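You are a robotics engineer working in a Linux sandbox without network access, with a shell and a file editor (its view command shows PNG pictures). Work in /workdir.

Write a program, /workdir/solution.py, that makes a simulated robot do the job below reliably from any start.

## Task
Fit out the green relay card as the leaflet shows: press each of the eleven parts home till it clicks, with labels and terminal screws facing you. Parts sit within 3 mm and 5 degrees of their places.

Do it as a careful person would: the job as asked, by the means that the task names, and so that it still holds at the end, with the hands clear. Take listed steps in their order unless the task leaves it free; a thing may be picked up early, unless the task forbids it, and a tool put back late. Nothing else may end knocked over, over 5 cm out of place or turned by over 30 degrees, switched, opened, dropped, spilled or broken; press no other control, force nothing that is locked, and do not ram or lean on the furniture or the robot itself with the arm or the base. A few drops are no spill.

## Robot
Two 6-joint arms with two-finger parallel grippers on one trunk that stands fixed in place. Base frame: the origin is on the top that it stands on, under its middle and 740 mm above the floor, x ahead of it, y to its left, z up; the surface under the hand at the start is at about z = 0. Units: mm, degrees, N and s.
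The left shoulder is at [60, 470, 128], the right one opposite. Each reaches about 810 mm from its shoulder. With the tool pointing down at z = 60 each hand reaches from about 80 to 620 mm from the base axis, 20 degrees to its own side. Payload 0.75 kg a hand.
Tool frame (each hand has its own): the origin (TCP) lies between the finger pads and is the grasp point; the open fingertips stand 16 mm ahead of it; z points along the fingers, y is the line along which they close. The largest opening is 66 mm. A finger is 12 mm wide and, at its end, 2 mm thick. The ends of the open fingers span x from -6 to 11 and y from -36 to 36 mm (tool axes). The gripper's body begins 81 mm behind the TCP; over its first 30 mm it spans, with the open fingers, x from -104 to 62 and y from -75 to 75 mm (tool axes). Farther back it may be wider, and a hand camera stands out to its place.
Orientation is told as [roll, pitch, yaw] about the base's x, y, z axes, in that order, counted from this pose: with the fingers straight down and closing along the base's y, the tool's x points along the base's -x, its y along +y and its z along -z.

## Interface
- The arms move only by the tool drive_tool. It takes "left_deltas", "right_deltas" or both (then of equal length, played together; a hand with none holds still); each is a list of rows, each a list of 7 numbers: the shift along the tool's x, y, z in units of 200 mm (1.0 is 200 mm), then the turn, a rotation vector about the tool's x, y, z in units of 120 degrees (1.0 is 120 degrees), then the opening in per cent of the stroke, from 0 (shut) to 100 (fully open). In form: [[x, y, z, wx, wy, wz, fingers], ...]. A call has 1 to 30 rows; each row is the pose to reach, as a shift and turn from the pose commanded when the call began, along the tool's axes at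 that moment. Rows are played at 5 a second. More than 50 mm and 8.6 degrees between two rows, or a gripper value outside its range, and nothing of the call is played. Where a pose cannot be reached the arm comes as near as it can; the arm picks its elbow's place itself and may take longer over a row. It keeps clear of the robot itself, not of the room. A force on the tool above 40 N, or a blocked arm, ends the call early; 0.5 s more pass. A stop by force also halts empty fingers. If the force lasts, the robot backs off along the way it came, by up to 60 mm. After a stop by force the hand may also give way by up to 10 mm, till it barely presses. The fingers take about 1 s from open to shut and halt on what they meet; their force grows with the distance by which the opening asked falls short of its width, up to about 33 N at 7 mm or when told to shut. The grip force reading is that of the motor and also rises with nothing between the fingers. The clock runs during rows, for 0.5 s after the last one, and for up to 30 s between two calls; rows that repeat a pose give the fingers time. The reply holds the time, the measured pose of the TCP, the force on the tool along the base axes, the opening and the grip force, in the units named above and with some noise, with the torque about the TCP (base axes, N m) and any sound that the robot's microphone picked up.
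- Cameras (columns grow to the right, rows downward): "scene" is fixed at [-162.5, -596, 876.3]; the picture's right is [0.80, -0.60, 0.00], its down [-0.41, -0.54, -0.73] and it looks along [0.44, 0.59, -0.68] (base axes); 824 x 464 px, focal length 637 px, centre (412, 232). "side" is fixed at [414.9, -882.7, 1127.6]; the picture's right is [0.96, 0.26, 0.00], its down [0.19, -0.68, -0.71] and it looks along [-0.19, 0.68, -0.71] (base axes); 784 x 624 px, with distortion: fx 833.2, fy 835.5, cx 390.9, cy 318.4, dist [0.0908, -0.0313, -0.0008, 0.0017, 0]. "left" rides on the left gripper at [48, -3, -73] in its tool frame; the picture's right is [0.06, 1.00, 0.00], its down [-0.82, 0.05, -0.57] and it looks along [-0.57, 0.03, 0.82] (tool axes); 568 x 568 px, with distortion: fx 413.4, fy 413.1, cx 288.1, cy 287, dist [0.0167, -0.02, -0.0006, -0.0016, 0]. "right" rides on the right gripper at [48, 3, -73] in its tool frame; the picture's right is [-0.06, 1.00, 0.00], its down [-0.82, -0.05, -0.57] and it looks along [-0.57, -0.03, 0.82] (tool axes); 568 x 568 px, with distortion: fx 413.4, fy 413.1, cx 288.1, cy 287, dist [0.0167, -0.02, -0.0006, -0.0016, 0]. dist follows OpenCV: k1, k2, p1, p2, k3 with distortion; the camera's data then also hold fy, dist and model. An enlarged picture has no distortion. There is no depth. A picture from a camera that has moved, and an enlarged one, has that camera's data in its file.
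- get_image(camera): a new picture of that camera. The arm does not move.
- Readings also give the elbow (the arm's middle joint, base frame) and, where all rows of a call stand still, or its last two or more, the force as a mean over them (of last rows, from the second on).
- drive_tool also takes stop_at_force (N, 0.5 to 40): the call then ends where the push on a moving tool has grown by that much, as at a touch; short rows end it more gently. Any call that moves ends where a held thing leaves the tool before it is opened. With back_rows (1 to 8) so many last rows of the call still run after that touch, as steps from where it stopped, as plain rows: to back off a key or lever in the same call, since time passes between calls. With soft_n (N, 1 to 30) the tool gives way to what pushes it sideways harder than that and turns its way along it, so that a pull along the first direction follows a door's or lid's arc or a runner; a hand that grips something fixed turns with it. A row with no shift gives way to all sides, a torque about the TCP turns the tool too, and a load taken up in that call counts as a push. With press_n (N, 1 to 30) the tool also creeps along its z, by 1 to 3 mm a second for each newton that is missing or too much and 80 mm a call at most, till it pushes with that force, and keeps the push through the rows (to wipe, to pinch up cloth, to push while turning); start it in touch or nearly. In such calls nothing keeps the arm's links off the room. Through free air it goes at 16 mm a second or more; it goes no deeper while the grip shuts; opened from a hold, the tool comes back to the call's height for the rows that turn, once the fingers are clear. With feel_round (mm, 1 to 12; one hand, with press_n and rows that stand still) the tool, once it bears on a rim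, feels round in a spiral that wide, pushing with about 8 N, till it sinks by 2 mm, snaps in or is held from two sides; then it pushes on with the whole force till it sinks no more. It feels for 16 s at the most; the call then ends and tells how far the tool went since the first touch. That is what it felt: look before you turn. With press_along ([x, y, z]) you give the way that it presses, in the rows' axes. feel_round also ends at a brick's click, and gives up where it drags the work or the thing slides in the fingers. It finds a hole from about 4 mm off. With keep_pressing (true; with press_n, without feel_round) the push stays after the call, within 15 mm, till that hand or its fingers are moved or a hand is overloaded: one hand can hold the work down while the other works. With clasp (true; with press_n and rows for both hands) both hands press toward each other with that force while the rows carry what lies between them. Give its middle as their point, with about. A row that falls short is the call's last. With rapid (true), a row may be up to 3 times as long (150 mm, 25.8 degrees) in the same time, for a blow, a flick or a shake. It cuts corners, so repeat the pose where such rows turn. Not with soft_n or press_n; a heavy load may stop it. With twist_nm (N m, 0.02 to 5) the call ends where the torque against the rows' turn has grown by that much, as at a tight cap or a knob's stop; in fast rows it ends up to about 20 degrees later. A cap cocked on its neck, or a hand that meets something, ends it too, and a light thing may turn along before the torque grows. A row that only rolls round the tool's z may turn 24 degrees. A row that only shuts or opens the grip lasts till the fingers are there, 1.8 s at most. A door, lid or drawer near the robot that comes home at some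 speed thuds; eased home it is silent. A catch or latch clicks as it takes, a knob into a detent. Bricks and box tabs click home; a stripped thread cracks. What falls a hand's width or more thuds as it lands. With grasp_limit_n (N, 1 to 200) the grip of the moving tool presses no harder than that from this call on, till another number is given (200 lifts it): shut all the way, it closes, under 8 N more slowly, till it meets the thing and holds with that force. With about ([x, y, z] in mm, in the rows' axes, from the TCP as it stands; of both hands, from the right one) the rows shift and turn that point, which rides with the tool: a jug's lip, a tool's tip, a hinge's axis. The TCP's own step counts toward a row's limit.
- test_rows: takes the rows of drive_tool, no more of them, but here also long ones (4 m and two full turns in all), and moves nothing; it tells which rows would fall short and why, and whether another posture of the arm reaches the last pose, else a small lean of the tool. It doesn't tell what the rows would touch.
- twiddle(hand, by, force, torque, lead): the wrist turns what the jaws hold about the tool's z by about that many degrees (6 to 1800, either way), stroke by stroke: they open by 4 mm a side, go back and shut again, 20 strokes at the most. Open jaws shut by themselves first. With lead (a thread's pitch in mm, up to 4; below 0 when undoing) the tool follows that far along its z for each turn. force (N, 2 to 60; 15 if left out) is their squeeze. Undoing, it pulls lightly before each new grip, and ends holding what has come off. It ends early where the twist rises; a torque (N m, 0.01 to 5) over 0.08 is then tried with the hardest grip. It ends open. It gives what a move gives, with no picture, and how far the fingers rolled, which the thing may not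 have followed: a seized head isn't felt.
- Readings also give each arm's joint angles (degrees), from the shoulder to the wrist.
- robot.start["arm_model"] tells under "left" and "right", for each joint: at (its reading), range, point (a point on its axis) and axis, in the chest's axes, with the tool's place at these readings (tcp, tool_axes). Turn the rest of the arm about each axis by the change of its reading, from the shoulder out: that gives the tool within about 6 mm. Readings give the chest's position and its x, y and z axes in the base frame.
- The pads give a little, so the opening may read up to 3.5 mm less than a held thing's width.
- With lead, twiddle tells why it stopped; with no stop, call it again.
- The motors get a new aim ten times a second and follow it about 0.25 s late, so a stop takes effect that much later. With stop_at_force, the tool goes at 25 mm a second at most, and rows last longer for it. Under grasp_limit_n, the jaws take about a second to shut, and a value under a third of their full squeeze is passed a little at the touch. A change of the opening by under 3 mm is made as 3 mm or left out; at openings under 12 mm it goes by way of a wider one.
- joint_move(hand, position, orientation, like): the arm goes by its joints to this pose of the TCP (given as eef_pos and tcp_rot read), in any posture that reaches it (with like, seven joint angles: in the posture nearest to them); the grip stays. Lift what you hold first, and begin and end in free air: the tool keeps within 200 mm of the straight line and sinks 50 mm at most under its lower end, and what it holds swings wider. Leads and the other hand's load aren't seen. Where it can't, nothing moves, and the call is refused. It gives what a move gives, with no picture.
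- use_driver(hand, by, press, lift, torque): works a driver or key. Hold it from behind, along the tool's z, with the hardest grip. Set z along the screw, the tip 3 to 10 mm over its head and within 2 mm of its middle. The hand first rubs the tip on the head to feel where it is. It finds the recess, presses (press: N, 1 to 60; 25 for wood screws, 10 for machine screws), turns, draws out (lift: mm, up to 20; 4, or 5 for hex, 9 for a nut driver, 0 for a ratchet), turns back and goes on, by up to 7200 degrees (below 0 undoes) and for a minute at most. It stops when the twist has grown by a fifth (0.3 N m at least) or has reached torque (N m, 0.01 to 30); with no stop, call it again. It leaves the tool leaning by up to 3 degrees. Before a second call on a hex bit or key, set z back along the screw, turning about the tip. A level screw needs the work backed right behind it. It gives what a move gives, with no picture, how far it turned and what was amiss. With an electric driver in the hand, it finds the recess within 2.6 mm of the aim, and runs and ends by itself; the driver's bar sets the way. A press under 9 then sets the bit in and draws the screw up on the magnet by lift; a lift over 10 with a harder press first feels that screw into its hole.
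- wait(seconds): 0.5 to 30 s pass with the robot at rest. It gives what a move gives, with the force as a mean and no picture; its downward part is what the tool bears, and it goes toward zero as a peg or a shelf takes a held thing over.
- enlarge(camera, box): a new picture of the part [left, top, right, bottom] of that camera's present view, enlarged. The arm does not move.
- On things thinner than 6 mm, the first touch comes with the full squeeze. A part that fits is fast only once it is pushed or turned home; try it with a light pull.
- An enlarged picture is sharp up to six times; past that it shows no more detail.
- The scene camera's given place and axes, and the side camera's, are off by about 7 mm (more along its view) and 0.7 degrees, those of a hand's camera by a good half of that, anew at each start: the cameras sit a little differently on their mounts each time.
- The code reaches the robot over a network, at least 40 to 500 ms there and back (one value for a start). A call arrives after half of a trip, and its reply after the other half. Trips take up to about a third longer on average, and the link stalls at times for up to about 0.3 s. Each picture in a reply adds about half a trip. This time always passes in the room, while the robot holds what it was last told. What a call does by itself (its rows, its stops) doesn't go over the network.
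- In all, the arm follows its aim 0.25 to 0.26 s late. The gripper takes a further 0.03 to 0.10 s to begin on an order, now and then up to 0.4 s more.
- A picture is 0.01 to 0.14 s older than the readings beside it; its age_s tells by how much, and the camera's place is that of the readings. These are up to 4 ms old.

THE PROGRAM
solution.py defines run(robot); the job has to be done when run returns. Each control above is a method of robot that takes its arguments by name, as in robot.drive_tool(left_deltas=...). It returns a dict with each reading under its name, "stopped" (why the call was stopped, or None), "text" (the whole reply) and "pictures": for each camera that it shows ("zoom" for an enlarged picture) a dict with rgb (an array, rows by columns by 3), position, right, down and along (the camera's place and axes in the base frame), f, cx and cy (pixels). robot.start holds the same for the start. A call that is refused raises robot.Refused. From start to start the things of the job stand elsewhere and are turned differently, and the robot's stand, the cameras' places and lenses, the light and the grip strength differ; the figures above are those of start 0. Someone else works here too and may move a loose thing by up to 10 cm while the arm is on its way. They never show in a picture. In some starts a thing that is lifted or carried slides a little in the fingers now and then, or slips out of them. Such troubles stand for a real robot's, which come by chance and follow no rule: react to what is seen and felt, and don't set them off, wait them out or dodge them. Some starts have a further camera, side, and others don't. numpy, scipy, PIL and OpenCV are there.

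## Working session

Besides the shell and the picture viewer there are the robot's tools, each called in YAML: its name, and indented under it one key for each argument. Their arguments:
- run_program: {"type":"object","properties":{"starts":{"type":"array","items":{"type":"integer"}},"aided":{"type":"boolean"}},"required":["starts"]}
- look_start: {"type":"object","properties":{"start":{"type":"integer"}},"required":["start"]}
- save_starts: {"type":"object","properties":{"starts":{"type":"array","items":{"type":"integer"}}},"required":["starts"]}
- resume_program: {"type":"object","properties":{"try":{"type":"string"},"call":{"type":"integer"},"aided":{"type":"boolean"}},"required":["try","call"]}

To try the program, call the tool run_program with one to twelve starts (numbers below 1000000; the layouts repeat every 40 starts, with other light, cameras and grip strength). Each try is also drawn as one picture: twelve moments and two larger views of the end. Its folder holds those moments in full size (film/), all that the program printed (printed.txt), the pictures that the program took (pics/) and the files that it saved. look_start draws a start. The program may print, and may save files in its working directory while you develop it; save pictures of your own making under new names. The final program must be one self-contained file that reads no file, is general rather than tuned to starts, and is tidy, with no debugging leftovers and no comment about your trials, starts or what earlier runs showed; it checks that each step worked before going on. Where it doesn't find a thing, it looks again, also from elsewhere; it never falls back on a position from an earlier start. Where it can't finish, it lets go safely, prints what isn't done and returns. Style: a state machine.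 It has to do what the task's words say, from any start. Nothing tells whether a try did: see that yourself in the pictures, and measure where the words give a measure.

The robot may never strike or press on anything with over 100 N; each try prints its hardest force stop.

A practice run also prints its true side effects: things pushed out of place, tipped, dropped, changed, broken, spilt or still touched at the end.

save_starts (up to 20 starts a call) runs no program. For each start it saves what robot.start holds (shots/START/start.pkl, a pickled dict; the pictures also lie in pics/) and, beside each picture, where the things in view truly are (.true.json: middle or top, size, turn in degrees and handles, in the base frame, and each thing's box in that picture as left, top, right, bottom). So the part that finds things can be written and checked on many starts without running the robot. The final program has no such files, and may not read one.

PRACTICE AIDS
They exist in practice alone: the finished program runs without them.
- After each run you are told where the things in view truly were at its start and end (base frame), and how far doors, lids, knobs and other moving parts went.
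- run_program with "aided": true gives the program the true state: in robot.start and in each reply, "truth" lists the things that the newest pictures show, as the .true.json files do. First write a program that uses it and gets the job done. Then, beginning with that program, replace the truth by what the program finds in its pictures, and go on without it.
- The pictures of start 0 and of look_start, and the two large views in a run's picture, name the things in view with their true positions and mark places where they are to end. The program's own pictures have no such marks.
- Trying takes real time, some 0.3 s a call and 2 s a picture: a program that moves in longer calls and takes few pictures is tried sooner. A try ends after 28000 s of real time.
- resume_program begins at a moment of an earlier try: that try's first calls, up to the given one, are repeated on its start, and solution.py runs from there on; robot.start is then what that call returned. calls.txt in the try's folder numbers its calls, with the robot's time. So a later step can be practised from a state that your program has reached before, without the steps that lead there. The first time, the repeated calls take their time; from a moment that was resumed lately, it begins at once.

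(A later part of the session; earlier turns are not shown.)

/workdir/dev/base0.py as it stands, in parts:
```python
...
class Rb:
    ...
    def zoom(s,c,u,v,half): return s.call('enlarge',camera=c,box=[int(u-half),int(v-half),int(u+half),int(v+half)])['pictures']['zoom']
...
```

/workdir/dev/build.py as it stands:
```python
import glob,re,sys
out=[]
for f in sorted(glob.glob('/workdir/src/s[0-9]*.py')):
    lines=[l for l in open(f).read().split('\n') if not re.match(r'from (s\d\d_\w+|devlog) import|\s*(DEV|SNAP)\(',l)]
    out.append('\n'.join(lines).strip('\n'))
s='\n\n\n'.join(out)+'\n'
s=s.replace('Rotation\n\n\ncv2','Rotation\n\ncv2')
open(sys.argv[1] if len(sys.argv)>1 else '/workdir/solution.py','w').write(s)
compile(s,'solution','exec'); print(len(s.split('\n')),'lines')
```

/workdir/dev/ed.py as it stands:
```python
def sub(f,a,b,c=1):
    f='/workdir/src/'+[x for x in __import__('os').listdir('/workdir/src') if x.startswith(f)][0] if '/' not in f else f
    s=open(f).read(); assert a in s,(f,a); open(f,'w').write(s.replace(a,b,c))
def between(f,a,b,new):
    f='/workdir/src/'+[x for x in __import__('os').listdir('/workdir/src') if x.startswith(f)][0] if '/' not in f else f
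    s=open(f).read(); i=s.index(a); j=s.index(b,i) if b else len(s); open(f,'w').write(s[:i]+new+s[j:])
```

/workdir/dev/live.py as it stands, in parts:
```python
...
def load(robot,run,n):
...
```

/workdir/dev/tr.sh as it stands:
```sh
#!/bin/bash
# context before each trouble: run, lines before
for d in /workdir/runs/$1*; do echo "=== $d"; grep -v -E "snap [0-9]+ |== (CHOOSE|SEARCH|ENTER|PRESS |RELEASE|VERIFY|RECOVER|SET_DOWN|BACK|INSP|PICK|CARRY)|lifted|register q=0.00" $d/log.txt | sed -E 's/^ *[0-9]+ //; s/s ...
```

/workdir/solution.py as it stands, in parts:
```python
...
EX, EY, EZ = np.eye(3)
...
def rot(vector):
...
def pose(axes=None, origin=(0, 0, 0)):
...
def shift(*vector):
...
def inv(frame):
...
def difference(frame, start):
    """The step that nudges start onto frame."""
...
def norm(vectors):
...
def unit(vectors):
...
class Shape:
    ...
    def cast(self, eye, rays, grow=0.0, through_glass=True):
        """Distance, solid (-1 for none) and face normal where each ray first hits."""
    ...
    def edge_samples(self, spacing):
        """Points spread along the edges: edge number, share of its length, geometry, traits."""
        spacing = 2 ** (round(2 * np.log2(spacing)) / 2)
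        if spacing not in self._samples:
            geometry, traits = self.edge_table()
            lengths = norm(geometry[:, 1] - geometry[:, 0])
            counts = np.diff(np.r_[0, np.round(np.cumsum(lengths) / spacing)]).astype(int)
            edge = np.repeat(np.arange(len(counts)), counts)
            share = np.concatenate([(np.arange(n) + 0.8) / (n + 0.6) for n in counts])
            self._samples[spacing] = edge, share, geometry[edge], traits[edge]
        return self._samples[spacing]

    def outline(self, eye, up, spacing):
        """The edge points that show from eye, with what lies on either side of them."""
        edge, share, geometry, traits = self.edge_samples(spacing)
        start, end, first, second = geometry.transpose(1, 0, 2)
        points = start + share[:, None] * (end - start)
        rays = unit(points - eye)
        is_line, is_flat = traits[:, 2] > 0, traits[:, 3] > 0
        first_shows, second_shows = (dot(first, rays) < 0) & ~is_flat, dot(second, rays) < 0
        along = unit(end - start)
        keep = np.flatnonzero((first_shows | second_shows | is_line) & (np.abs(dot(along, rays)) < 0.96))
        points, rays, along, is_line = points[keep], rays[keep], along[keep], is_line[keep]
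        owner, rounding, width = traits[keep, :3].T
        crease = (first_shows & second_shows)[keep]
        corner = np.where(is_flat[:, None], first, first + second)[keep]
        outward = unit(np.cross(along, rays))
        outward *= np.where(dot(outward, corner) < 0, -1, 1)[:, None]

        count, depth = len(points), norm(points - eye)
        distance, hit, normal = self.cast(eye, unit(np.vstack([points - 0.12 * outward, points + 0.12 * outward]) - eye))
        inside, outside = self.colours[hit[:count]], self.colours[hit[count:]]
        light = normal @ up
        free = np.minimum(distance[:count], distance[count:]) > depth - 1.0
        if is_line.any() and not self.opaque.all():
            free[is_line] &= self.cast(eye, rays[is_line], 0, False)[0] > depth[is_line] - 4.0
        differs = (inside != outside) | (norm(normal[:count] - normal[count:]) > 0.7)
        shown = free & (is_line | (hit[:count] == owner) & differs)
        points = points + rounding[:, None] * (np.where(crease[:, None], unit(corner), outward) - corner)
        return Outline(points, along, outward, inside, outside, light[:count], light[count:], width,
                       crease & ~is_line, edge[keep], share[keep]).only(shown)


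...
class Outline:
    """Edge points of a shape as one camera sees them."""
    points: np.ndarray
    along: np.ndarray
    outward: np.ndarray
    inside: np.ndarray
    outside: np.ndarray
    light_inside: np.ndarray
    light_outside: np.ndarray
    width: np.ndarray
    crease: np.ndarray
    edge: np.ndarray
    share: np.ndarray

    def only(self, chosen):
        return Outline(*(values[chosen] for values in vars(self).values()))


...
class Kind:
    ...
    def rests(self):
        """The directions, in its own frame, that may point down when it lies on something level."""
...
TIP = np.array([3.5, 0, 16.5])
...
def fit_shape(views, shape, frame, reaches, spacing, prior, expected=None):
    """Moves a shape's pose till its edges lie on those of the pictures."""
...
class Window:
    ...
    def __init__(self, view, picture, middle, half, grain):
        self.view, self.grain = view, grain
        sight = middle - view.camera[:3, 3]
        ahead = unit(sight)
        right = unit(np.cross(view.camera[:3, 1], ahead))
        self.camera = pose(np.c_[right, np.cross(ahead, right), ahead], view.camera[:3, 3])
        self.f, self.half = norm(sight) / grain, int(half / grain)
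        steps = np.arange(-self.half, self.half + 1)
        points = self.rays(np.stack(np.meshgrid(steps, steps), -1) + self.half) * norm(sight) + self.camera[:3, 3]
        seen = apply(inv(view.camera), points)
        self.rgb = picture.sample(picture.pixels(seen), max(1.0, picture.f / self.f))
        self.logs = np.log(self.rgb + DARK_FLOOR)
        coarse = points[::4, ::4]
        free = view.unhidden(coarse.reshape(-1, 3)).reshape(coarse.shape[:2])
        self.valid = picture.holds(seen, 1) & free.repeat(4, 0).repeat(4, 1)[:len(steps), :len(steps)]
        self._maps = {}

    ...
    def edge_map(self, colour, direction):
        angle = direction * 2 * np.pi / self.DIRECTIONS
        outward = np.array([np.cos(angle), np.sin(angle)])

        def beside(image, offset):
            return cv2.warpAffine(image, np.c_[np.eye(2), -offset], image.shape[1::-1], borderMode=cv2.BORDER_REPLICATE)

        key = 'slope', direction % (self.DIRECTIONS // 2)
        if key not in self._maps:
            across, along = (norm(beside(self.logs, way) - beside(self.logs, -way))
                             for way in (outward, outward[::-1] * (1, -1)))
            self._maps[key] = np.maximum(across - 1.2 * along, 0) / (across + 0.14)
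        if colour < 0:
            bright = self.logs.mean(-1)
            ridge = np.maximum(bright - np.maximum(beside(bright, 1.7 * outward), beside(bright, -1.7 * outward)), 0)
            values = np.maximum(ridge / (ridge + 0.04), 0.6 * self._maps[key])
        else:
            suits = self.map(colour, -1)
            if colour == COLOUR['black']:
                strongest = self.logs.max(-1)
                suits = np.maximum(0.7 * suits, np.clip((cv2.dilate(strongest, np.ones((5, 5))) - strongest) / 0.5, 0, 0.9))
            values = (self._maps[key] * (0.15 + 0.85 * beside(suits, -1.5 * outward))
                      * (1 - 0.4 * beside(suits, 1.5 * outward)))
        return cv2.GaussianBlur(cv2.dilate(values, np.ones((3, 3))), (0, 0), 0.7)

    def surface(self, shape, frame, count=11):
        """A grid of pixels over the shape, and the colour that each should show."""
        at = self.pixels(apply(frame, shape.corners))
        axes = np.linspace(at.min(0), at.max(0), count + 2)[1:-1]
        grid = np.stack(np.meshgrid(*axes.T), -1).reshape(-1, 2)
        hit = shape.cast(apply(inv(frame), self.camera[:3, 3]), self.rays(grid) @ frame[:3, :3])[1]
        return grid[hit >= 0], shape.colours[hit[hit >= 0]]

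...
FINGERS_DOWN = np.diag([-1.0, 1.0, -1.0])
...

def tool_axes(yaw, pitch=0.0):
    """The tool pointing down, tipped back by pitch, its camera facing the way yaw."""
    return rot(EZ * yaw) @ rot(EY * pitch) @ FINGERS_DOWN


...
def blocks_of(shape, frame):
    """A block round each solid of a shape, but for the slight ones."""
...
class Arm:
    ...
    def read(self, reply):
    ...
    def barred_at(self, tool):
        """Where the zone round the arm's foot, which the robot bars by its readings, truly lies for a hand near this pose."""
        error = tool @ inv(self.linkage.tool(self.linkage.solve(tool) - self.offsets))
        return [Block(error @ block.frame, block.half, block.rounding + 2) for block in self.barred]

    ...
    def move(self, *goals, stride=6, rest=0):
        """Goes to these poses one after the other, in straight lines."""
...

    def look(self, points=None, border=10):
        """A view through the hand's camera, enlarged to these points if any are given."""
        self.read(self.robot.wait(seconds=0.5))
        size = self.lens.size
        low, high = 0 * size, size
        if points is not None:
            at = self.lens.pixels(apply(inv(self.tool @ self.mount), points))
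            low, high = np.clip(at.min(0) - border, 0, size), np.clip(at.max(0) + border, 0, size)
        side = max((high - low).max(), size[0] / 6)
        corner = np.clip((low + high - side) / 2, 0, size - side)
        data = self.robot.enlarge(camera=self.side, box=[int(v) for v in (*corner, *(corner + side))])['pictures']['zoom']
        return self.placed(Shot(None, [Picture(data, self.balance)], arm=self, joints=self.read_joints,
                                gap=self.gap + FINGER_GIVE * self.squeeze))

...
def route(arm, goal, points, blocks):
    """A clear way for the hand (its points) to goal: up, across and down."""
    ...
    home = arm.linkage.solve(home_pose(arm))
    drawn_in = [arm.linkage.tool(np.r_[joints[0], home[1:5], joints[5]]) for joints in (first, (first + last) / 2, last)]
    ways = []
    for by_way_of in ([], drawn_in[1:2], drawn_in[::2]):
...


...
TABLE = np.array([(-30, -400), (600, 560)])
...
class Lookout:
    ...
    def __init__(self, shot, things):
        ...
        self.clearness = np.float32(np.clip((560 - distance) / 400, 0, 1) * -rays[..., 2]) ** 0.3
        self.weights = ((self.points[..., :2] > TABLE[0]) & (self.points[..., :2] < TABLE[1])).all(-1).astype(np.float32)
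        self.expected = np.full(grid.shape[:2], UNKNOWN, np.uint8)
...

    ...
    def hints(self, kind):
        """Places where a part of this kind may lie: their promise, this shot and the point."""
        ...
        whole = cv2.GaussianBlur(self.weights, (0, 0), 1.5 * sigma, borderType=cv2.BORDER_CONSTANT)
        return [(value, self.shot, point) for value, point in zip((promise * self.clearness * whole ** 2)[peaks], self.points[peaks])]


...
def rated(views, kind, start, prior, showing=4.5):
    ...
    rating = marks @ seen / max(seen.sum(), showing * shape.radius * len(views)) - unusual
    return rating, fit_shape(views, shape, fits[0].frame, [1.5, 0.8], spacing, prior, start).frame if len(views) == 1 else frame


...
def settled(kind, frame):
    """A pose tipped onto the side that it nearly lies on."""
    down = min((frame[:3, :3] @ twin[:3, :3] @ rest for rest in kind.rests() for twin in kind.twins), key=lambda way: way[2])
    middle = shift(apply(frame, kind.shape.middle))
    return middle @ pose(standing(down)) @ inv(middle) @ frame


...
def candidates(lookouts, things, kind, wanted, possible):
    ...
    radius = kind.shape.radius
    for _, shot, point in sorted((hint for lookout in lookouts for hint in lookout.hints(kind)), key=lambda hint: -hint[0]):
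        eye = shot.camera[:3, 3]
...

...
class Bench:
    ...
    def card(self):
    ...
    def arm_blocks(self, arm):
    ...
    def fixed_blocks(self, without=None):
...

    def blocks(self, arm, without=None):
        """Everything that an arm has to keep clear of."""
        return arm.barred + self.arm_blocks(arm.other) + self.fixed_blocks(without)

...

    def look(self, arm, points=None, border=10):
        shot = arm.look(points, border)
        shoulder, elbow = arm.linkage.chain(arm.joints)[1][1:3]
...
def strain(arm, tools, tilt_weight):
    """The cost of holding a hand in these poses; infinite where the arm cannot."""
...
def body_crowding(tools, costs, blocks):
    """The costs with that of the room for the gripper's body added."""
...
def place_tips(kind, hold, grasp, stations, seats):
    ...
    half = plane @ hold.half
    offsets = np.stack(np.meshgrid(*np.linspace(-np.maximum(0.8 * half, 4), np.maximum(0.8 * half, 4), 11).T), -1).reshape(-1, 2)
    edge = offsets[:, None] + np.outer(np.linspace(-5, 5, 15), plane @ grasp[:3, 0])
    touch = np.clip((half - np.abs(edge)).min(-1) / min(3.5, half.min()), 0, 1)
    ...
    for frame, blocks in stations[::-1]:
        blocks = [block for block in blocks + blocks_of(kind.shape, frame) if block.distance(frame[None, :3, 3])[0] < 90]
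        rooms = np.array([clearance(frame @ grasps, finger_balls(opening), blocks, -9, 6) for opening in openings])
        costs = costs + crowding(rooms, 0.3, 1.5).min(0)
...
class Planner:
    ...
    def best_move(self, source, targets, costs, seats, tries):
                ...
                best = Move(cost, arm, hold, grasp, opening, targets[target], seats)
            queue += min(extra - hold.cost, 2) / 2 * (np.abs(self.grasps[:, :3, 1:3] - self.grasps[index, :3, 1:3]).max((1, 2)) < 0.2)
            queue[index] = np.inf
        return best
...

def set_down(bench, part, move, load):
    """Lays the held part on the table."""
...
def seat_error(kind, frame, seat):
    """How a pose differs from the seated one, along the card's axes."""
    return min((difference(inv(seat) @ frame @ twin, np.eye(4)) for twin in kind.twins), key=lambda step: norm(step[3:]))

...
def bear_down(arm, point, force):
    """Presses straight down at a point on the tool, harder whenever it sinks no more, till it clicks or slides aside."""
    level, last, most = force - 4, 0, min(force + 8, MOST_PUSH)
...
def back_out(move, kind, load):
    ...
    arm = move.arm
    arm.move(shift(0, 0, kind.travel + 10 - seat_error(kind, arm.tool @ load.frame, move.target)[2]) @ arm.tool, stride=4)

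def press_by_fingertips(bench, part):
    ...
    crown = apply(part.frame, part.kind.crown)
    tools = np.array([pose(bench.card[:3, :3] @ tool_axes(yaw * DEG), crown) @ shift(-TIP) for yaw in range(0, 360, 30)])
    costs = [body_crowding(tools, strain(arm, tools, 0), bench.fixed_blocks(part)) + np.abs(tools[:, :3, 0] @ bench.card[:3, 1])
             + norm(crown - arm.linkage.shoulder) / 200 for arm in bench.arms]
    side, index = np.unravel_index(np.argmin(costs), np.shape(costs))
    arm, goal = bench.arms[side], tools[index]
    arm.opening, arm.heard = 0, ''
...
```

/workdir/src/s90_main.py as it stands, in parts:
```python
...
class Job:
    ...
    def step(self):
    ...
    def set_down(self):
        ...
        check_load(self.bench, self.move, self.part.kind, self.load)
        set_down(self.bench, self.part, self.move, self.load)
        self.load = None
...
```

View /workdir/v/a.png

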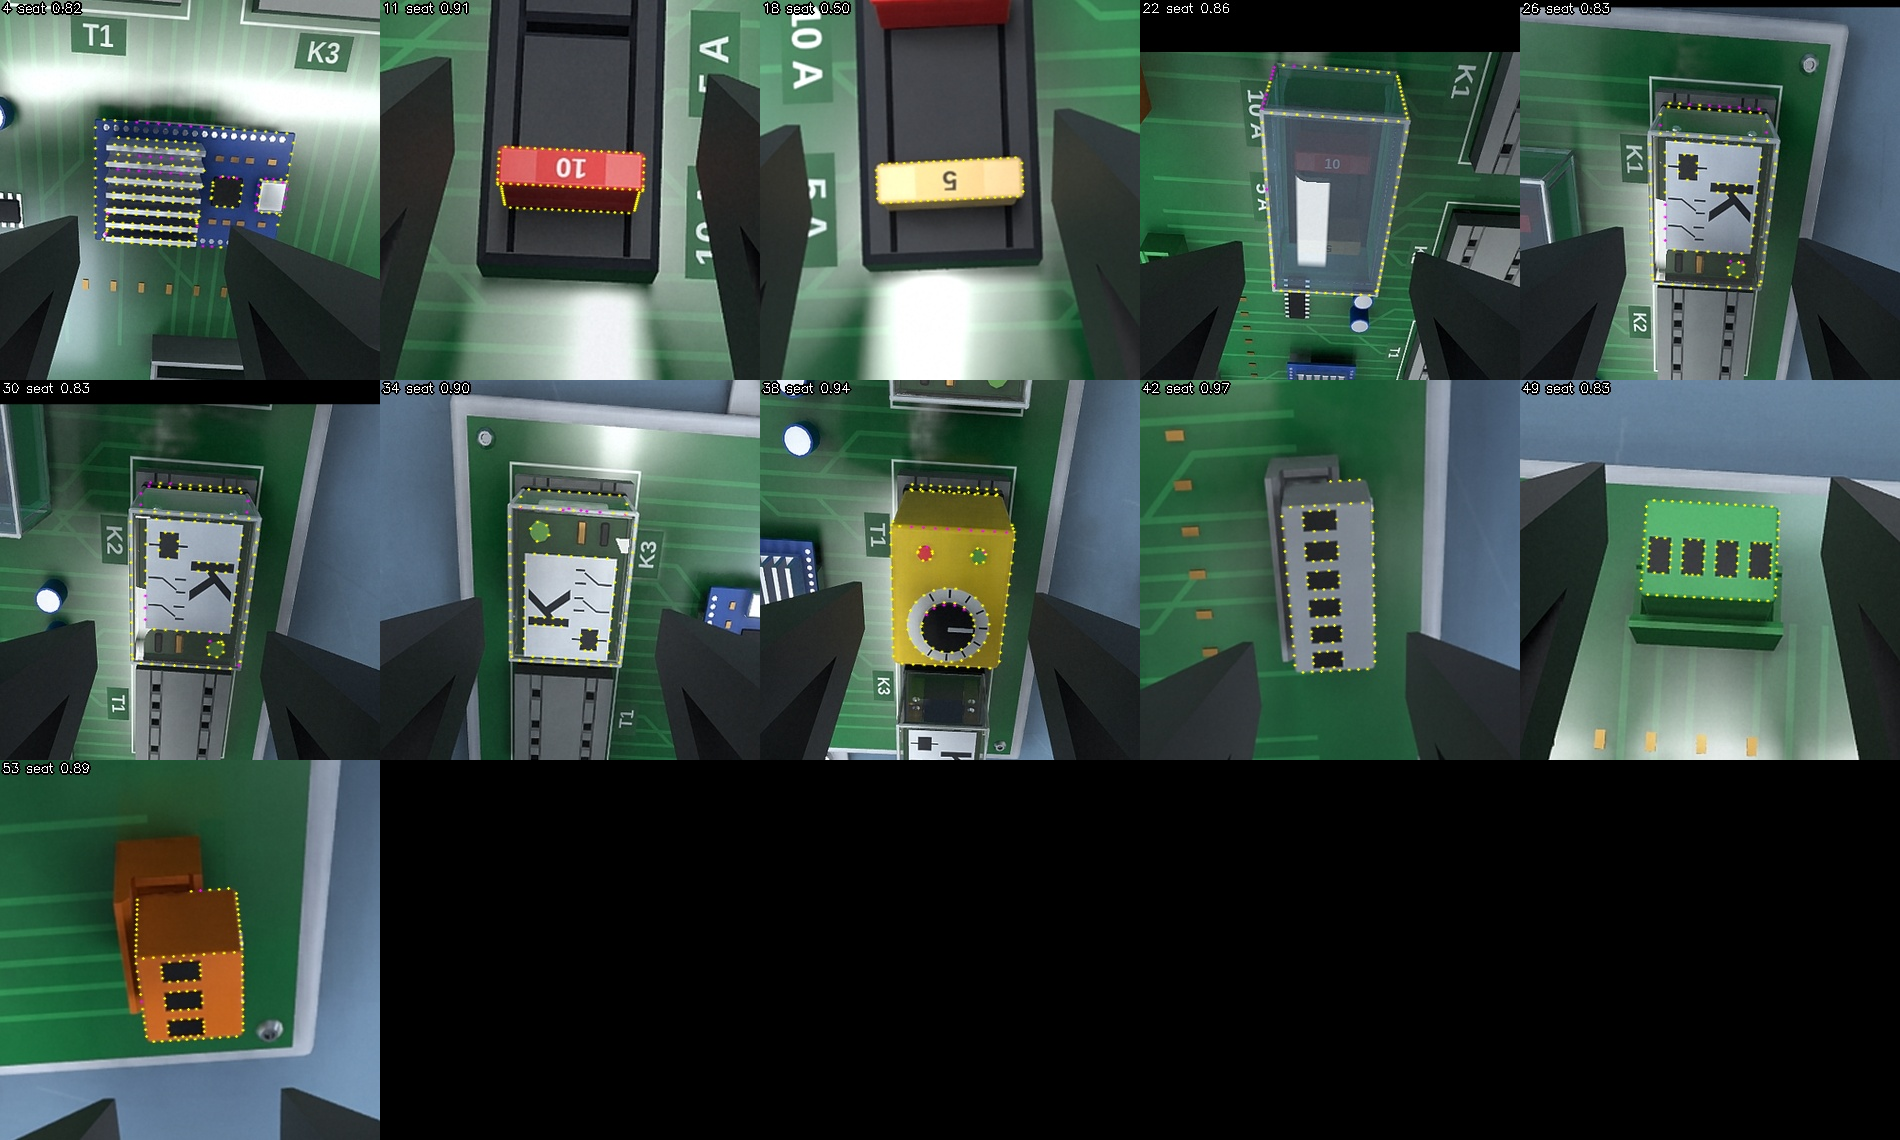

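```bash
cd /workdir/dev; cat > _e.py <<'E'
from ed import *
sub('s10','''        distance, hit, normal = self.cast(eye, unit(np.vstack([points - 0.12 * outward, points + 0.12 * outward]) - eye))
''','''        either_side = np.vstack([points - 0.12 * outward, points + 0.12 * outward])
        distance, hit, normal = self.cast(eye, unit(either_side - eye))
''')
sub('s10','"""Points spread along the edges: edge number, share of its length, geometry, traits."""','"""Points spread along the edges: the share of its edge\'s length, and that edge\'s geometry and traits."""')
sub('s10','= edge, share, geometry[edge], traits[edge]','= share, geometry[edge], traits[edge]')
sub('s10','        edge, share, geometry, traits = self.edge_samples','        share, geometry, traits = self.edge_samples')
sub('s10','crease & ~is_line, edge[keep], share[keep]).only','crease & ~is_line).only')
sub('s10','''    edge: np.ndarray
    share: np.ndarray
''','')
sub('s30','self.view, self.grain = view, grain','self.grain = grain')
sub('s30','''                suits = np.maximum(0.7 * suits, np.clip((cv2.dilate(strongest, np.ones((5, 5))) - strongest) / 0.5, 0, 0.9))
''','''                darker = cv2.dilate(strongest, np.ones((5, 5))) - strongest
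                suits = np.maximum(0.7 * suits, np.clip(darker / 0.5, 0, 0.9))
''')
sub('s30','def surface(self, shape, frame, count=11):','def surface(self, shape, frame):')
sub('s30','at.max(0), count + 2)[1:-1]','at.max(0), 13)[1:-1]')
sub('s40','''def tool_axes(yaw, pitch=0.0):
    """The tool pointing down, tipped back by pitch, its camera facing the way yaw."""
    return rot(EZ * yaw) @ rot(EY * pitch) @ FINGERS_DOWN''','''def tool_axes(yaw):
    """The tool pointing down, its camera facing the way yaw."""
    return rot(EZ * yaw) @ FINGERS_DOWN''')
sub('s50','''"""Where the zone round the arm's foot, which the robot bars by its readings, truly lies for a hand near this pose."""''','''"""Where the zone that the robot bars round the arm's foot truly lies, for a hand near this pose."""''')
sub('s50','''        data = self.robot.enlarge(camera=self.side, box=[int(v) for v in (*corner, *(corner + side))])['pictures']['zoom']
''','''        cutout = [int(value) for value in (*corner, *(corner + side))]
        data = self.robot.enlarge(camera=self.side, box=cutout)['pictures']['zoom']
''')
sub('s50','def look(self, points=None, border=10):','def look(self, points):')
sub('s50','np.clip(at.min(0) - border, 0, size), np.clip(at.max(0) + border, 0, size)','np.clip(at.min(0) - 10, 0, size), np.clip(at.max(0) + 10, 0, size)')
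sub('s70','''    def look(self, arm, points=None, border=10):
        shot = arm.look(points, border)''','''    def look(self, arm, points=None):
        shot = arm.look(points)''')
sub('s70','def blocks(self, arm, without=None):','def blocks(self, arm):')
sub('s70','self.arm_blocks(arm.other) + self.fixed_blocks(without)','self.arm_blocks(arm.other) + self.fixed_blocks()')
sub('s60','''joints[5]]) for joints in (first, (first + last) / 2, last)]''','''joints[5]])
                for joints in (first, (first + last) / 2, last)]''')
sub('s66','''        self.weights = ((self.points[..., :2] > TABLE[0]) & (self.points[..., :2] < TABLE[1])).all(-1).astype(np.float32)''','''        self.weights = np.float32(((self.points[..., :2] > TABLE[0]) & (self.points[..., :2] < TABLE[1])).all(-1))''')
sub('s66','''        return [(value, self.shot, point) for value, point in zip((promise * self.clearness * whole ** 2)[peaks], self.points[peaks])]''','''        promise = promise * self.clearness * whole ** 2
        return [(value, self.shot, point) for value, point in zip(promise[peaks], self.points[peaks])]''')
sub('s66','''    return rating, fit_shape(views, shape, fits[0].frame, [1.5, 0.8], spacing, prior, start).frame if len(views) == 1 else frame''','''    if len(views) == 1:
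        frame = fit_shape(views, shape, fits[0].frame, [1.5, 0.8], spacing, prior, start).frame
    return rating, frame''')
sub('s66','''    down = min((frame[:3, :3] @ twin[:3, :3] @ rest for rest in kind.rests() for twin in kind.twins), key=lambda way: way[2])
''','''    down = min(((frame @ twin)[:3, :3] @ rest for rest in kind.rests() for twin in kind.twins), key=lambda way: way[2])
''')
sub('s66','''    for _, shot, point in sorted((hint for lookout in lookouts for hint in lookout.hints(kind)), key=lambda hint: -hint[0]):''','''    hints = [hint for lookout in lookouts for hint in lookout.hints(kind)]
    for _, shot, point in sorted(hints, key=lambda hint: -hint[0]):''')
sub('s75','''    offsets = np.stack(np.meshgrid(*np.linspace(-np.maximum(0.8 * half, 4), np.maximum(0.8 * half, 4), 11).T), -1).reshape(-1, 2)
''','''    reach = np.maximum(0.8 * half, 4)
    offsets = np.stack(np.meshgrid(*np.linspace(-reach, reach, 11).T), -1).reshape(-1, 2)
''')
sub('s75','''blocks_of(kind.shape, frame) if block.distance(''','''blocks_of(kind.shape, frame)
                  if block.distance(''')
sub('s75','''            queue += min(extra - hold.cost, 2) / 2 * (np.abs(self.grasps[:, :3, 1:3] - self.grasps[index, :3, 1:3]).max((1, 2)) < 0.2)
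''','''            alike = np.abs(self.grasps[:, :3, 1:3] - self.grasps[index, :3, 1:3]).max((1, 2)) < 0.2
            queue += min(extra - hold.cost, 2) / 2 * alike
''')
sub('s80','''    return min((difference(inv(seat) @ frame @ twin, np.eye(4)) for twin in kind.twins), key=lambda step: norm(step[3:]))''','''    errors = [difference(inv(seat) @ frame @ twin, np.eye(4)) for twin in kind.twins]
    return min(errors, key=lambda error: norm(error[3:]))''')
sub('s80','"""Presses straight down at a point on the tool, harder whenever it sinks no more, till it clicks or slides aside."""','"""Presses down at a point on the tool, harder whenever it sinks no more, till it clicks or slides aside."""')
sub('s80','''    arm.move(shift(0, 0, kind.travel + 10 - seat_error(kind, arm.tool @ load.frame, move.target)[2]) @ arm.tool, stride=4)''','''    height = seat_error(kind, arm.tool @ load.frame, move.target)[2]
    arm.move(shift(0, 0, kind.travel + 10 - height) @ arm.tool, stride=4)''')
sub('s80','''crown) @ shift(-TIP) for yaw in range(0, 360, 30)])
    costs = [body_crowding(tools, strain(arm, tools, 0), bench.fixed_blocks(part)) + np.abs(tools[:, :3, 0] @ bench.card[:3, 1])
''','''crown) @ shift(-TIP)
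                      for yaw in range(0, 360, 30)])
    crosswise = np.abs(tools[:, :3, 0] @ bench.card[:3, 1])
    costs = [body_crowding(tools, strain(arm, tools, 0), bench.fixed_blocks(part)) + crosswise
''')
sub('s80','def set_down(bench, part, move, load):','def set_down(part, move, load):')
import re
p='/workdir/src/s90_main.py'; s=open(p).read().replace('set_down(self.bench, self.part,','set_down(self.part,'); open(p,'w').write(s)
E
python _e.py; cd ..; python dev/build.py; python dev/unused.py; sed -n 1,30p solution.py; bash dev/tr.sh 038_start204 4 2; bash dev/tr.sh 038_start206 3 2 | tail -7;  grep -c "thud" runs/03[4-8]*/log.txt | grep -v ":0"
```

```text
2514 lines
never read: [('run', 2510), ('choose', 2387), ('press', 2445), ('release', 2464), ('verify', 2470), ('press_again', 2477), ('recover', 2482), ('finish', 2499)]
dups []
default never overridden __init__ rounding
default never overridden __init__ drawn
default never overridden __init__ lines
default never overridden __init__ balance
long Counter()
[]
"""Fits out the relay card: finds each part, carries it to its socket and presses it home.

Lengths are in mm, forces in N and angles in radians unless a name says otherwise.
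A pose is a 4 x 4 matrix.  The card's frame has x to the robot's right, y away from it
and z up; a seated part has the same axes, with its origin under its middle.
"""
import itertools
from contextlib import suppress
from dataclasses import dataclass, field
from enum import Enum, auto
from functools import lru_cache, partial

import cv2
import numpy as np
from scipy.spatial import ConvexHull
from scipy.spatial.transform import Rotation

cv2.setNumThreads(1)

DEG = np.pi / 180
EX, EY, EZ = np.eye(3)


# ---------------------------------------------------------------- geometry

def rot(vector):
    return cv2.Rodrigues(np.asarray(vector, float))[0]


def rotvec(matrix):
=== /workdir/runs/038_start204
#452    line up [-1.80 1.91 -6.1] force=[-2.1 1.10 -1.60]
#453    line up [-1.95 2.4 -5.1] force=[4.3 -5.6 0.80]
#454    line up [-0.67 1.06 -0.54] force=[6.1 -7.4 0.30]
#455 down [-0.42 1.66 -3.3] further=0 force=[-0.50 0.20 1.40]
#455 TROUBLE the fingers did not get down beside it
#459 register q=0.92  tool=[0.3 -1.5 -0.2 | 0.2 -0.1 0.1]
#459 inspect orange t [0.77 0.57 0.57 0.56] [408.5 -0.4 -0.7 | 0.1 -1.1 111.2] moved=[0.86 0.00]
--
#433 inspect green t [0.83 0.69 0.64 0.59] [92.1 151.0 5.4 | 29.3 -56.4 -117.7] moved=[6.2 0.16]
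#433 move left 1.07 True [0.0 8.7 34.4 | 122.1 -122.1 10.7] 34.32 [188.9 87.0 18.7 | 0.0 -0.0 -89.1]
#439 pregrasp 0.16 [-0.1 -2.0 0.3 | -0.1 0.1 1.7]
#439 TROUBLE it no longer lies as it did
#443 register q=0.77  tool=[-2.0 -1.0 4.3 | -0.0 0.6 0.1]
#443 inspect green t [0.90 0.50 0.48 0.47] [82.6 147.8 1.7 | 24.7 -50.0 -118.4] moved=[9.9 0.11]
runs/036_start142/log.txt:1
runs/037_start177/log.txt:1
runs/038_start206/log.txt:1
```

run_program:
  starts: [223,224,225,227,228,229]

```text
start 223: the program ran to its end; ended at 881 s after 469 calls; force stops 0; side effects: none; picture: runs/039_start223/film.png
truly, at the start (base frame, mm): plug-in relay middle [305.0, 289.0, 21.0], turned -97.0 degrees; plug-in relay middle [142.0, 119.0, 21.0], turned 131.0 degrees; plug-in relay middle [377.0, 212.0, 21.0], turned 32.0 degrees; timer module middle [208.0, 287.0, 24.0], turned -52.0 degrees; processor module middle [312.0, 415.0, 11.0], turned -34.0 degrees; orange terminal block middle [96.0, 67.0, 12.0], turned 108.0 degrees; green terminal block middle [373.0, 51.0, 8.0], turned -29.0 degrees; grey terminal block middle [294.0, -227.0, 12.0], turned -18.0 degrees; red fuse middle [280.0, -69.0, 3.0], turned 34.0 degrees; beige fuse middle [148.0, -172.0, 3.0], turned -38.0 degrees; fuse cover middle [98.0, -37.0, 16.0], turned -32.0 degrees; clogged element middle [390.0, -440.0, 18.0], turned 90.0 degrees; leaflet middle [541.0, -560.0, 133.0], turned -90.0 degrees; scrap tray middle [280.0, -365.0, 15.0], turned -90.0 degrees; parts holder middle [310.0, -135.0, 7.0], turned -90.0 degrees; leaflet middle [531.0, 82.0, 133.0], turned -88.0 degrees
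truly, at the end (base frame, mm): plug-in relay middle [310.0, 157.0, 41.0], turned -90.0 degrees; plug-in relay middle [310.0, 99.0, 41.0], turned -90.0 degrees; plug-in relay middle [310.0, -17.0, 41.0], turned -90.0 degrees; timer module middle [310.0, 41.0, 44.0], turned -90.0 degrees; processor module middle [252.0, 15.0, 27.0], turned -90.0 degrees; orange terminal block middle [189.0, 155.0, 31.0], turned -90.0 degrees; green terminal block middle [189.0, 90.0, 31.0], turned -90.0 degrees; grey terminal block middle [189.0, 5.0, 31.0], turned -90.0 degrees; red fuse middle [252.0, 145.0, 31.0], turned 90.0 degrees; beige fuse middle [252.0, 119.0, 31.0], turned 90.0 degrees; fuse cover middle [252.0, 132.0, 32.0], turned -90.0 degrees; clogged element middle [390.0, -440.0, 18.0], turned 90.0 degrees; scrap tray middle [280.0, -365.0, 15.0], turned -90.0 degrees; leaflet middle [541.0, -560.0, 133.0], turned -90.0 degrees; parts holder middle [310.0, -135.0, 7.0], turned -90.0 degrees
timer module: it no longer lies as it did
timer module: it is not where it was thought to be
All eleven parts are home.

start 224: the program ran to its end; ended at 726 s after 459 calls; force stops 0; side effects: none; picture: runs/039_start224/film.png
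truly, at the start (base frame, mm): plug-in relay middle [142.0, 159.0, 21.0], turned 84.0 degrees; plug-in relay middle [444.0, 332.0, 21.0], turned 169.0 degrees; plug-in relay middle [380.0, 74.0, 21.0], turned 16.0 degrees; timer module middle [272.0, 398.0, 24.0], turned -124.0 degrees; processor module middle [295.0, 277.0, 11.0], turned 144.0 degrees; orange terminal block middle [330.0, -202.0, 12.0], turned 82.0 degrees; green terminal block middle [228.0, -167.0, 8.0], turned -178.0 degrees; grey terminal block middle [389.0, 218.0, 12.0], turned 148.0 degrees; red fuse middle [301.0, -65.0, 3.0], turned -17.0 degrees; beige fuse middle [110.0, 110.0, 3.0], turned 179.0 degrees; fuse cover middle [264.0, -197.0, 16.0], turned 8.0 degrees; parts holder middle [277.0, -107.0, 7.0], turned -76.0 degrees; leaflet middle [541.0, 70.0, 133.0], turned -90.0 degrees; scrap tray middle [280.0, -365.0, 15.0], turned -90.0 degrees; clogged element middle [390.0, -440.0, 18.0], turned 90.0 degrees
truly, at the end (base frame, mm): plug-in relay middle [310.0, -17.0, 41.0], turned -90.0 degrees; plug-in relay middle [310.0, 157.0, 41.0], turned -90.0 degrees; plug-in relay middle [310.0, 99.0, 41.0], turned -90.0 degrees; timer module middle [310.0, 41.0, 44.0], turned -90.0 degrees; processor module middle [252.0, 15.0, 27.0], turned -90.0 degrees; orange terminal block middle [189.0, 155.0, 31.0], turned -90.0 degrees; green terminal block middle [189.0, 90.0, 31.0], turned -90.0 degrees; grey terminal block middle [189.0, 5.0, 31.0], turned -90.0 degrees; red fuse middle [301.0, -65.0, 3.0], turned -17.0 degrees; beige fuse middle [252.0, 119.0, 31.0], turned -90.0 degrees; fuse cover middle [252.0, 132.0, 32.0], turned 90.0 degrees; clogged element middle [390.0, -440.0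, 18.0], turned 90.0 degrees; scrap tray middle [280.0, -365.0, 15.0], turned -90.0 degrees; leaflet middle [541.0, -560.0, 133.0], turned -90.0 degrees; parts holder middle [277.0, -107.0, 7.0], turned -76.0 degrees
red fuse: the fingers have no room to take it
red fuse: the fingers have no room to take it
red fuse: the fingers have no room to take it
red fuse: the fingers have no room to take it
red fuse: the fingers have no room to take it
red fuse: the fingers have no room to take it
red fuse: the fingers have no room to take it
red fuse: the fingers have no room to take it
red fuse: the fingers have no room to take it
red fuse: the fingers have no room to take it
fuse cover: it no longer lies as it did
fuse cover: it is not where it was thought to be
Not fitted: red fuse

start 225: the program ran to its end; ended at 807 s after 515 calls; force stops 0; side effects: none; picture: runs/039_start225/film.png
truly, at the start (base frame, mm): plug-in relay middle [265.0, 465.0, 21.0], turned 141.0 degrees; plug-in relay middle [263.0, 401.0, 21.0], turned 80.0 degrees; plug-in relay middle [441.0, 178.0, 21.0], turned -85.0 degrees; timer module middle [442.0, 104.0, 24.0], turned 43.0 degrees; processor module middle [402.0, 309.0, 11.0], turned -32.0 degrees; orange terminal block middle [359.0, -23.0, 12.0], turned 75.0 degrees; green terminal block middle [204.0, -54.0, 8.0], turned 172.0 degrees; grey terminal block middle [98.0, -12.0, 12.0], turned -36.0 degrees; red fuse middle [274.0, -196.0, 3.0], turned -145.0 degrees; beige fuse middle [411.0, -148.0, 3.0], turned -125.0 degrees; fuse cover middle [454.0, -218.0, 16.0], turned 64.0 degrees; parts holder middle [360.0, -85.0, 7.0], turned -90.0 degrees; leaflet middle [592.0, 65.0, 133.0], turned -90.0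 degrees; scrap tray middle [330.0, -315.0, 15.0], turned -90.0 degrees; clogged element middle [440.0, -390.0, 18.0], turned 90.0 degrees
truly, at the end (base frame, mm): plug-in relay middle [360.0, 207.0, 41.0], turned -90.0 degrees; plug-in relay middle [360.0, 149.0, 41.0], turned -90.0 degrees; plug-in relay middle [360.0, 33.0, 41.0], turned -90.0 degrees; timer module middle [360.0, 91.0, 44.0], turned -90.0 degrees; processor module middle [302.0, 65.0, 27.0], turned -90.0 degrees; orange terminal block middle [239.0, 205.0, 31.0], turned -90.0 degrees; green terminal block middle [239.0, 140.0, 31.0], turned -90.0 degrees; grey terminal block middle [239.0, 55.0, 31.0], turned -90.0 degrees; red fuse middle [302.0, 195.0, 31.0], turned -90.0 degrees; beige fuse middle [302.0, 169.0, 31.0], turned -90.0 degrees; fuse cover middle [302.0, 182.0, 32.0], turned 90.0 degrees; clogged element middle [440.0, -390.0, 18.0], turned 90.0 degrees; scrap tray middle [330.0, -315.0, 15.0], turned -90.0 degrees; leaflet middle [591.0, -510.0, 133.0], turned -90.0 degrees; parts holder middle [360.0, -85.0, 7.0], turned -90.0 degrees
All eleven parts are home.

start 227: the program ran to its end; ended at 875 s after 525 calls; force stops 0; side effects: none; picture: runs/039_start227/film.png
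truly, at the start (base frame, mm): plug-in relay middle [143.0, 168.0, 21.0], turned 107.0 degrees; plug-in relay middle [155.0, 315.0, 21.0], turned -165.0 degrees; plug-in relay middle [330.0, 236.0, 21.0], turned 41.0 degrees; timer module middle [80.0, 195.0, 24.0], turned 105.0 degrees; processor module middle [252.0, 345.0, 11.0], turned 36.0 degrees; orange terminal block middle [185.0, -71.0, 12.0], turned 153.0 degrees; green terminal block middle [142.0, -122.0, 8.0], turned 63.0 degrees; grey terminal block middle [90.0, 13.0, 12.0], turned -64.0 degrees; red fuse middle [360.0, -5.0, 3.0], turned 111.0 degrees; beige fuse middle [525.0, -143.0, 3.0], turned -77.0 degrees; fuse cover middle [370.0, -234.0, 16.0], turned 148.0 degrees; parts holder middle [310.0, -135.0, 7.0], turned -90.0 degrees; leaflet middle [536.0, 108.0, 133.0], turned -87.0 degrees; scrap tray middle [280.0, -365.0, 15.0], turned -90.0 degrees
truly, at the end (base frame, mm): plug-in relay middle [310.0, 99.0, 41.0], turned -90.0 degrees; plug-in relay middle [310.0, 157.0, 41.0], turned -90.0 degrees; plug-in relay middle [310.0, -17.0, 41.0], turned -90.0 degrees; timer module middle [310.0, 41.0, 44.0], turned -90.0 degrees; processor module middle [252.0, 15.0, 27.0], turned -90.0 degrees; orange terminal block middle [189.0, 155.0, 31.0], turned -90.0 degrees; green terminal block middle [189.0, 90.0, 31.0], turned -90.0 degrees; grey terminal block middle [189.0, 5.0, 31.0], turned -90.0 degrees; red fuse middle [252.0, 145.0, 31.0], turned 90.0 degrees; beige fuse middle [252.0, 119.0, 31.0], turned -90.0 degrees; fuse cover middle [252.0, 132.0, 32.0], turned -90.0 degrees; clogged element middle [390.0, -440.0, 18.0], turned 90.0 degrees; scrap tray middle [280.0, -365.0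, 15.0], turned -90.0 degrees; leaflet middle [541.0, -560.0, 133.0], turned -90.0 degrees; parts holder middle [310.0, -135.0, 7.0], turned -90.0 degrees
red fuse: the fingers did not get hold of it
relay: the hand was stopped on its way: out of reach
green terminal block: the hand may not go where it would take it
All eleven parts are home.

start 228: the program ran to its end; ended at 786 s after 442 calls; force stops 0; side effects: none; picture: runs/039_start228/film.png
truly, at the start (base frame, mm): plug-in relay middle [189.0, 228.0, 21.0], turned 124.0 degrees; plug-in relay middle [145.0, 311.0, 21.0], turned -96.0 degrees; plug-in relay middle [359.0, 323.0, 21.0], turned 157.0 degrees; timer module middle [414.0, 136.0, 24.0], turned 106.0 degrees; processor module middle [418.0, 393.0, 11.0], turned -137.0 degrees; orange terminal block middle [410.0, -45.0, 12.0], turned -146.0 degrees; green terminal block middle [507.0, -194.0, 8.0], turned 101.0 degrees; grey terminal block middle [448.0, 57.0, 12.0], turned -27.0 degrees; red fuse middle [379.0, -258.0, 3.0], turned 165.0 degrees; beige fuse middle [427.0, -216.0, 3.0], turned -124.0 degrees; fuse cover middle [172.0, 31.0, 16.0], turned -164.0 degrees; parts holder middle [360.0, -135.0, 7.0], turned -90.0 degrees; leaflet middle [603.0, 85.0, 133.0], turned -90.0 degrees; scrap tray middle [330.0, -365.0, 15.0], turned -90.0 degrees
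truly, at the end (base frame, mm): plug-in relay middle [360.0, 99.0, 41.0], turned -90.0 degrees; plug-in relay middle [360.0, 157.0, 41.0], turned -90.0 degrees; plug-in relay middle [360.0, -17.0, 41.0], turned -90.0 degrees; timer module middle [360.0, 41.0, 44.0], turned -90.0 degrees; processor module middle [302.0, 15.0, 27.0], turned -90.0 degrees; orange terminal block middle [239.0, 155.0, 31.0], turned -90.0 degrees; green terminal block middle [239.0, 90.0, 31.0], turned -90.0 degrees; grey terminal block middle [239.0, 5.0, 31.0], turned -90.0 degrees; red fuse middle [302.0, 145.0, 31.0], turned 90.0 degrees; beige fuse middle [302.0, 119.0, 31.0], turned 90.0 degrees; fuse cover middle [302.0, 132.0, 32.0], turned 90.0 degrees; scrap tray middle [330.0, -365.0, 15.0], turned -90.0 degrees; clogged element middle [440.0, -440.0, 18.0], turned 90.0 degrees; leaflet middle [591.0, -560.0, 133.0], turned -90.0 degrees; parts holder middle [360.0, -135.0, 7.0], turned -90.0 degrees
beige fuse: it is not where it was thought to be
All eleven parts are home.

start 229: the program ran to its end; ended at 981 s after 463 calls; force stops 0; side effects: none; picture: runs/039_start229/film.png
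truly, at the start (base frame, mm): plug-in relay middle [266.0, 345.0, 21.0], turned -51.0 degrees; plug-in relay middle [418.0, 372.0, 21.0], turned 121.0 degrees; plug-in relay middle [140.0, 285.0, 21.0], turned 39.0 degrees; timer module middle [333.0, 278.0, 24.0], turned 178.0 degrees; processor module middle [326.0, 447.0, 11.0], turned -47.0 degrees; orange terminal block middle [343.0, -204.0, 12.0], turned 136.0 degrees; green terminal block middle [370.0, -14.0, 8.0], turned -18.0 degrees; grey terminal block middle [367.0, -270.0, 12.0], turned 135.0 degrees; red fuse middle [165.0, -77.0, 3.0], turned -19.0 degrees; beige fuse middle [363.0, -56.0, 3.0], turned 1.0 degrees; fuse cover middle [394.0, 142.0, 16.0], turned -87.0 degrees; clogged element middle [390.0, -440.0, 18.0], turned 90.0 degrees; leaflet middle [541.0, -560.0, 133.0], turned -90.0 degrees; scrap tray middle [280.0, -365.0, 15.0], turned -90.0 degrees; parts holder middle [310.0, -135.0, 7.0], turned -90.0 degrees; leaflet middle [541.0, 70.0, 133.0], turned -90.0 degrees
truly, at the end (base frame, mm): plug-in relay middle [310.0, 99.0, 41.0], turned -90.0 degrees; plug-in relay middle [310.0, 157.0, 41.0], turned -90.0 degrees; plug-in relay middle [310.0, -17.0, 41.0], turned -90.0 degrees; timer module middle [310.0, 41.0, 44.0], turned -90.0 degrees; processor module middle [252.0, 15.0, 27.0], turned -90.0 degrees; orange terminal block middle [189.0, 155.0, 31.0], turned -90.0 degrees; green terminal block middle [189.0, 90.0, 31.0], turned -90.0 degrees; grey terminal block middle [189.0, 5.0, 31.0], turned -90.0 degrees; red fuse middle [252.0, 145.0, 31.0], turned -90.0 degrees; beige fuse middle [252.0, 119.0, 31.0], turned 90.0 degrees; fuse cover middle [252.0, 132.0,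 32.0], turned -90.0 degrees; clogged element middle [390.0, -440.0, 18.0], turned 90.0 degrees; scrap tray middle [280.0, -365.0, 15.0], turned -90.0 degrees; leaflet middle [541.0, -560.0, 133.0], turned -90.0 degrees; parts holder middle [310.0, -135.0, 7.0], turned -90.0 degrees
All eleven parts are home.
```

```bash
cd /workdir; cp solution.py dev/good_039.py; d=runs/039_start224; grep -n enlarge $d/calls.txt | sed -n 15,32p | cut -c1-90; ls $d/pics/*zoom.png | sed -n 19,30p | tr '\n' ' '; python - <<'E'
import cv2,glob,numpy as np
f=sorted(glob.glob('/workdir/runs/039_start224/pics/*zoom.png'))
cv2.imwrite('/workdir/v/a.png',np.hstack([cv2.imread(f[k]) for k in (20,22,25)]))
E
```

```text
65:65 85.5 s enlarge
69:69 91.7 s enlarge
73:73 96.0 s enlarge
79:79 135.1 s enlarge
83:83 142.9 s enlarge
93:93 159.2 s enlarge
102:102 173.4 s enlarge
106:106 180.1 s enlarge
110:110 184.9 s enlarge
114:114 189.9 s enlarge
118:118 195.0 s enlarge
122:122 200.0 s enlarge
126:126 205.2 s enlarge
130:130 210.3 s enlarge
134:134 215.3 s enlarge
138:138 220.4 s enlarge
142:142 225.5 s enlarge
146:146 233.8 s enlarge
runs/039_start224/pics/101_zoom.png runs/039_start224/pics/112_zoom.png runs/039_start224/pics/123_zoom.png runs/039_start224/pics/127_zoom.png runs/039_start224/pics/132_zoom.png runs/039_start224/pics/136_zoom.png runs/039_start224/pics/141_zoom.png runs/039_start224/pics/145_zoom.png runs/039_start224/pics/150_zoom.png runs/039_start224/pics/154_zoom.png runs/039_start224/pics/159_zoom.png runs/039_start224/pics/163_zoom.png 
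```

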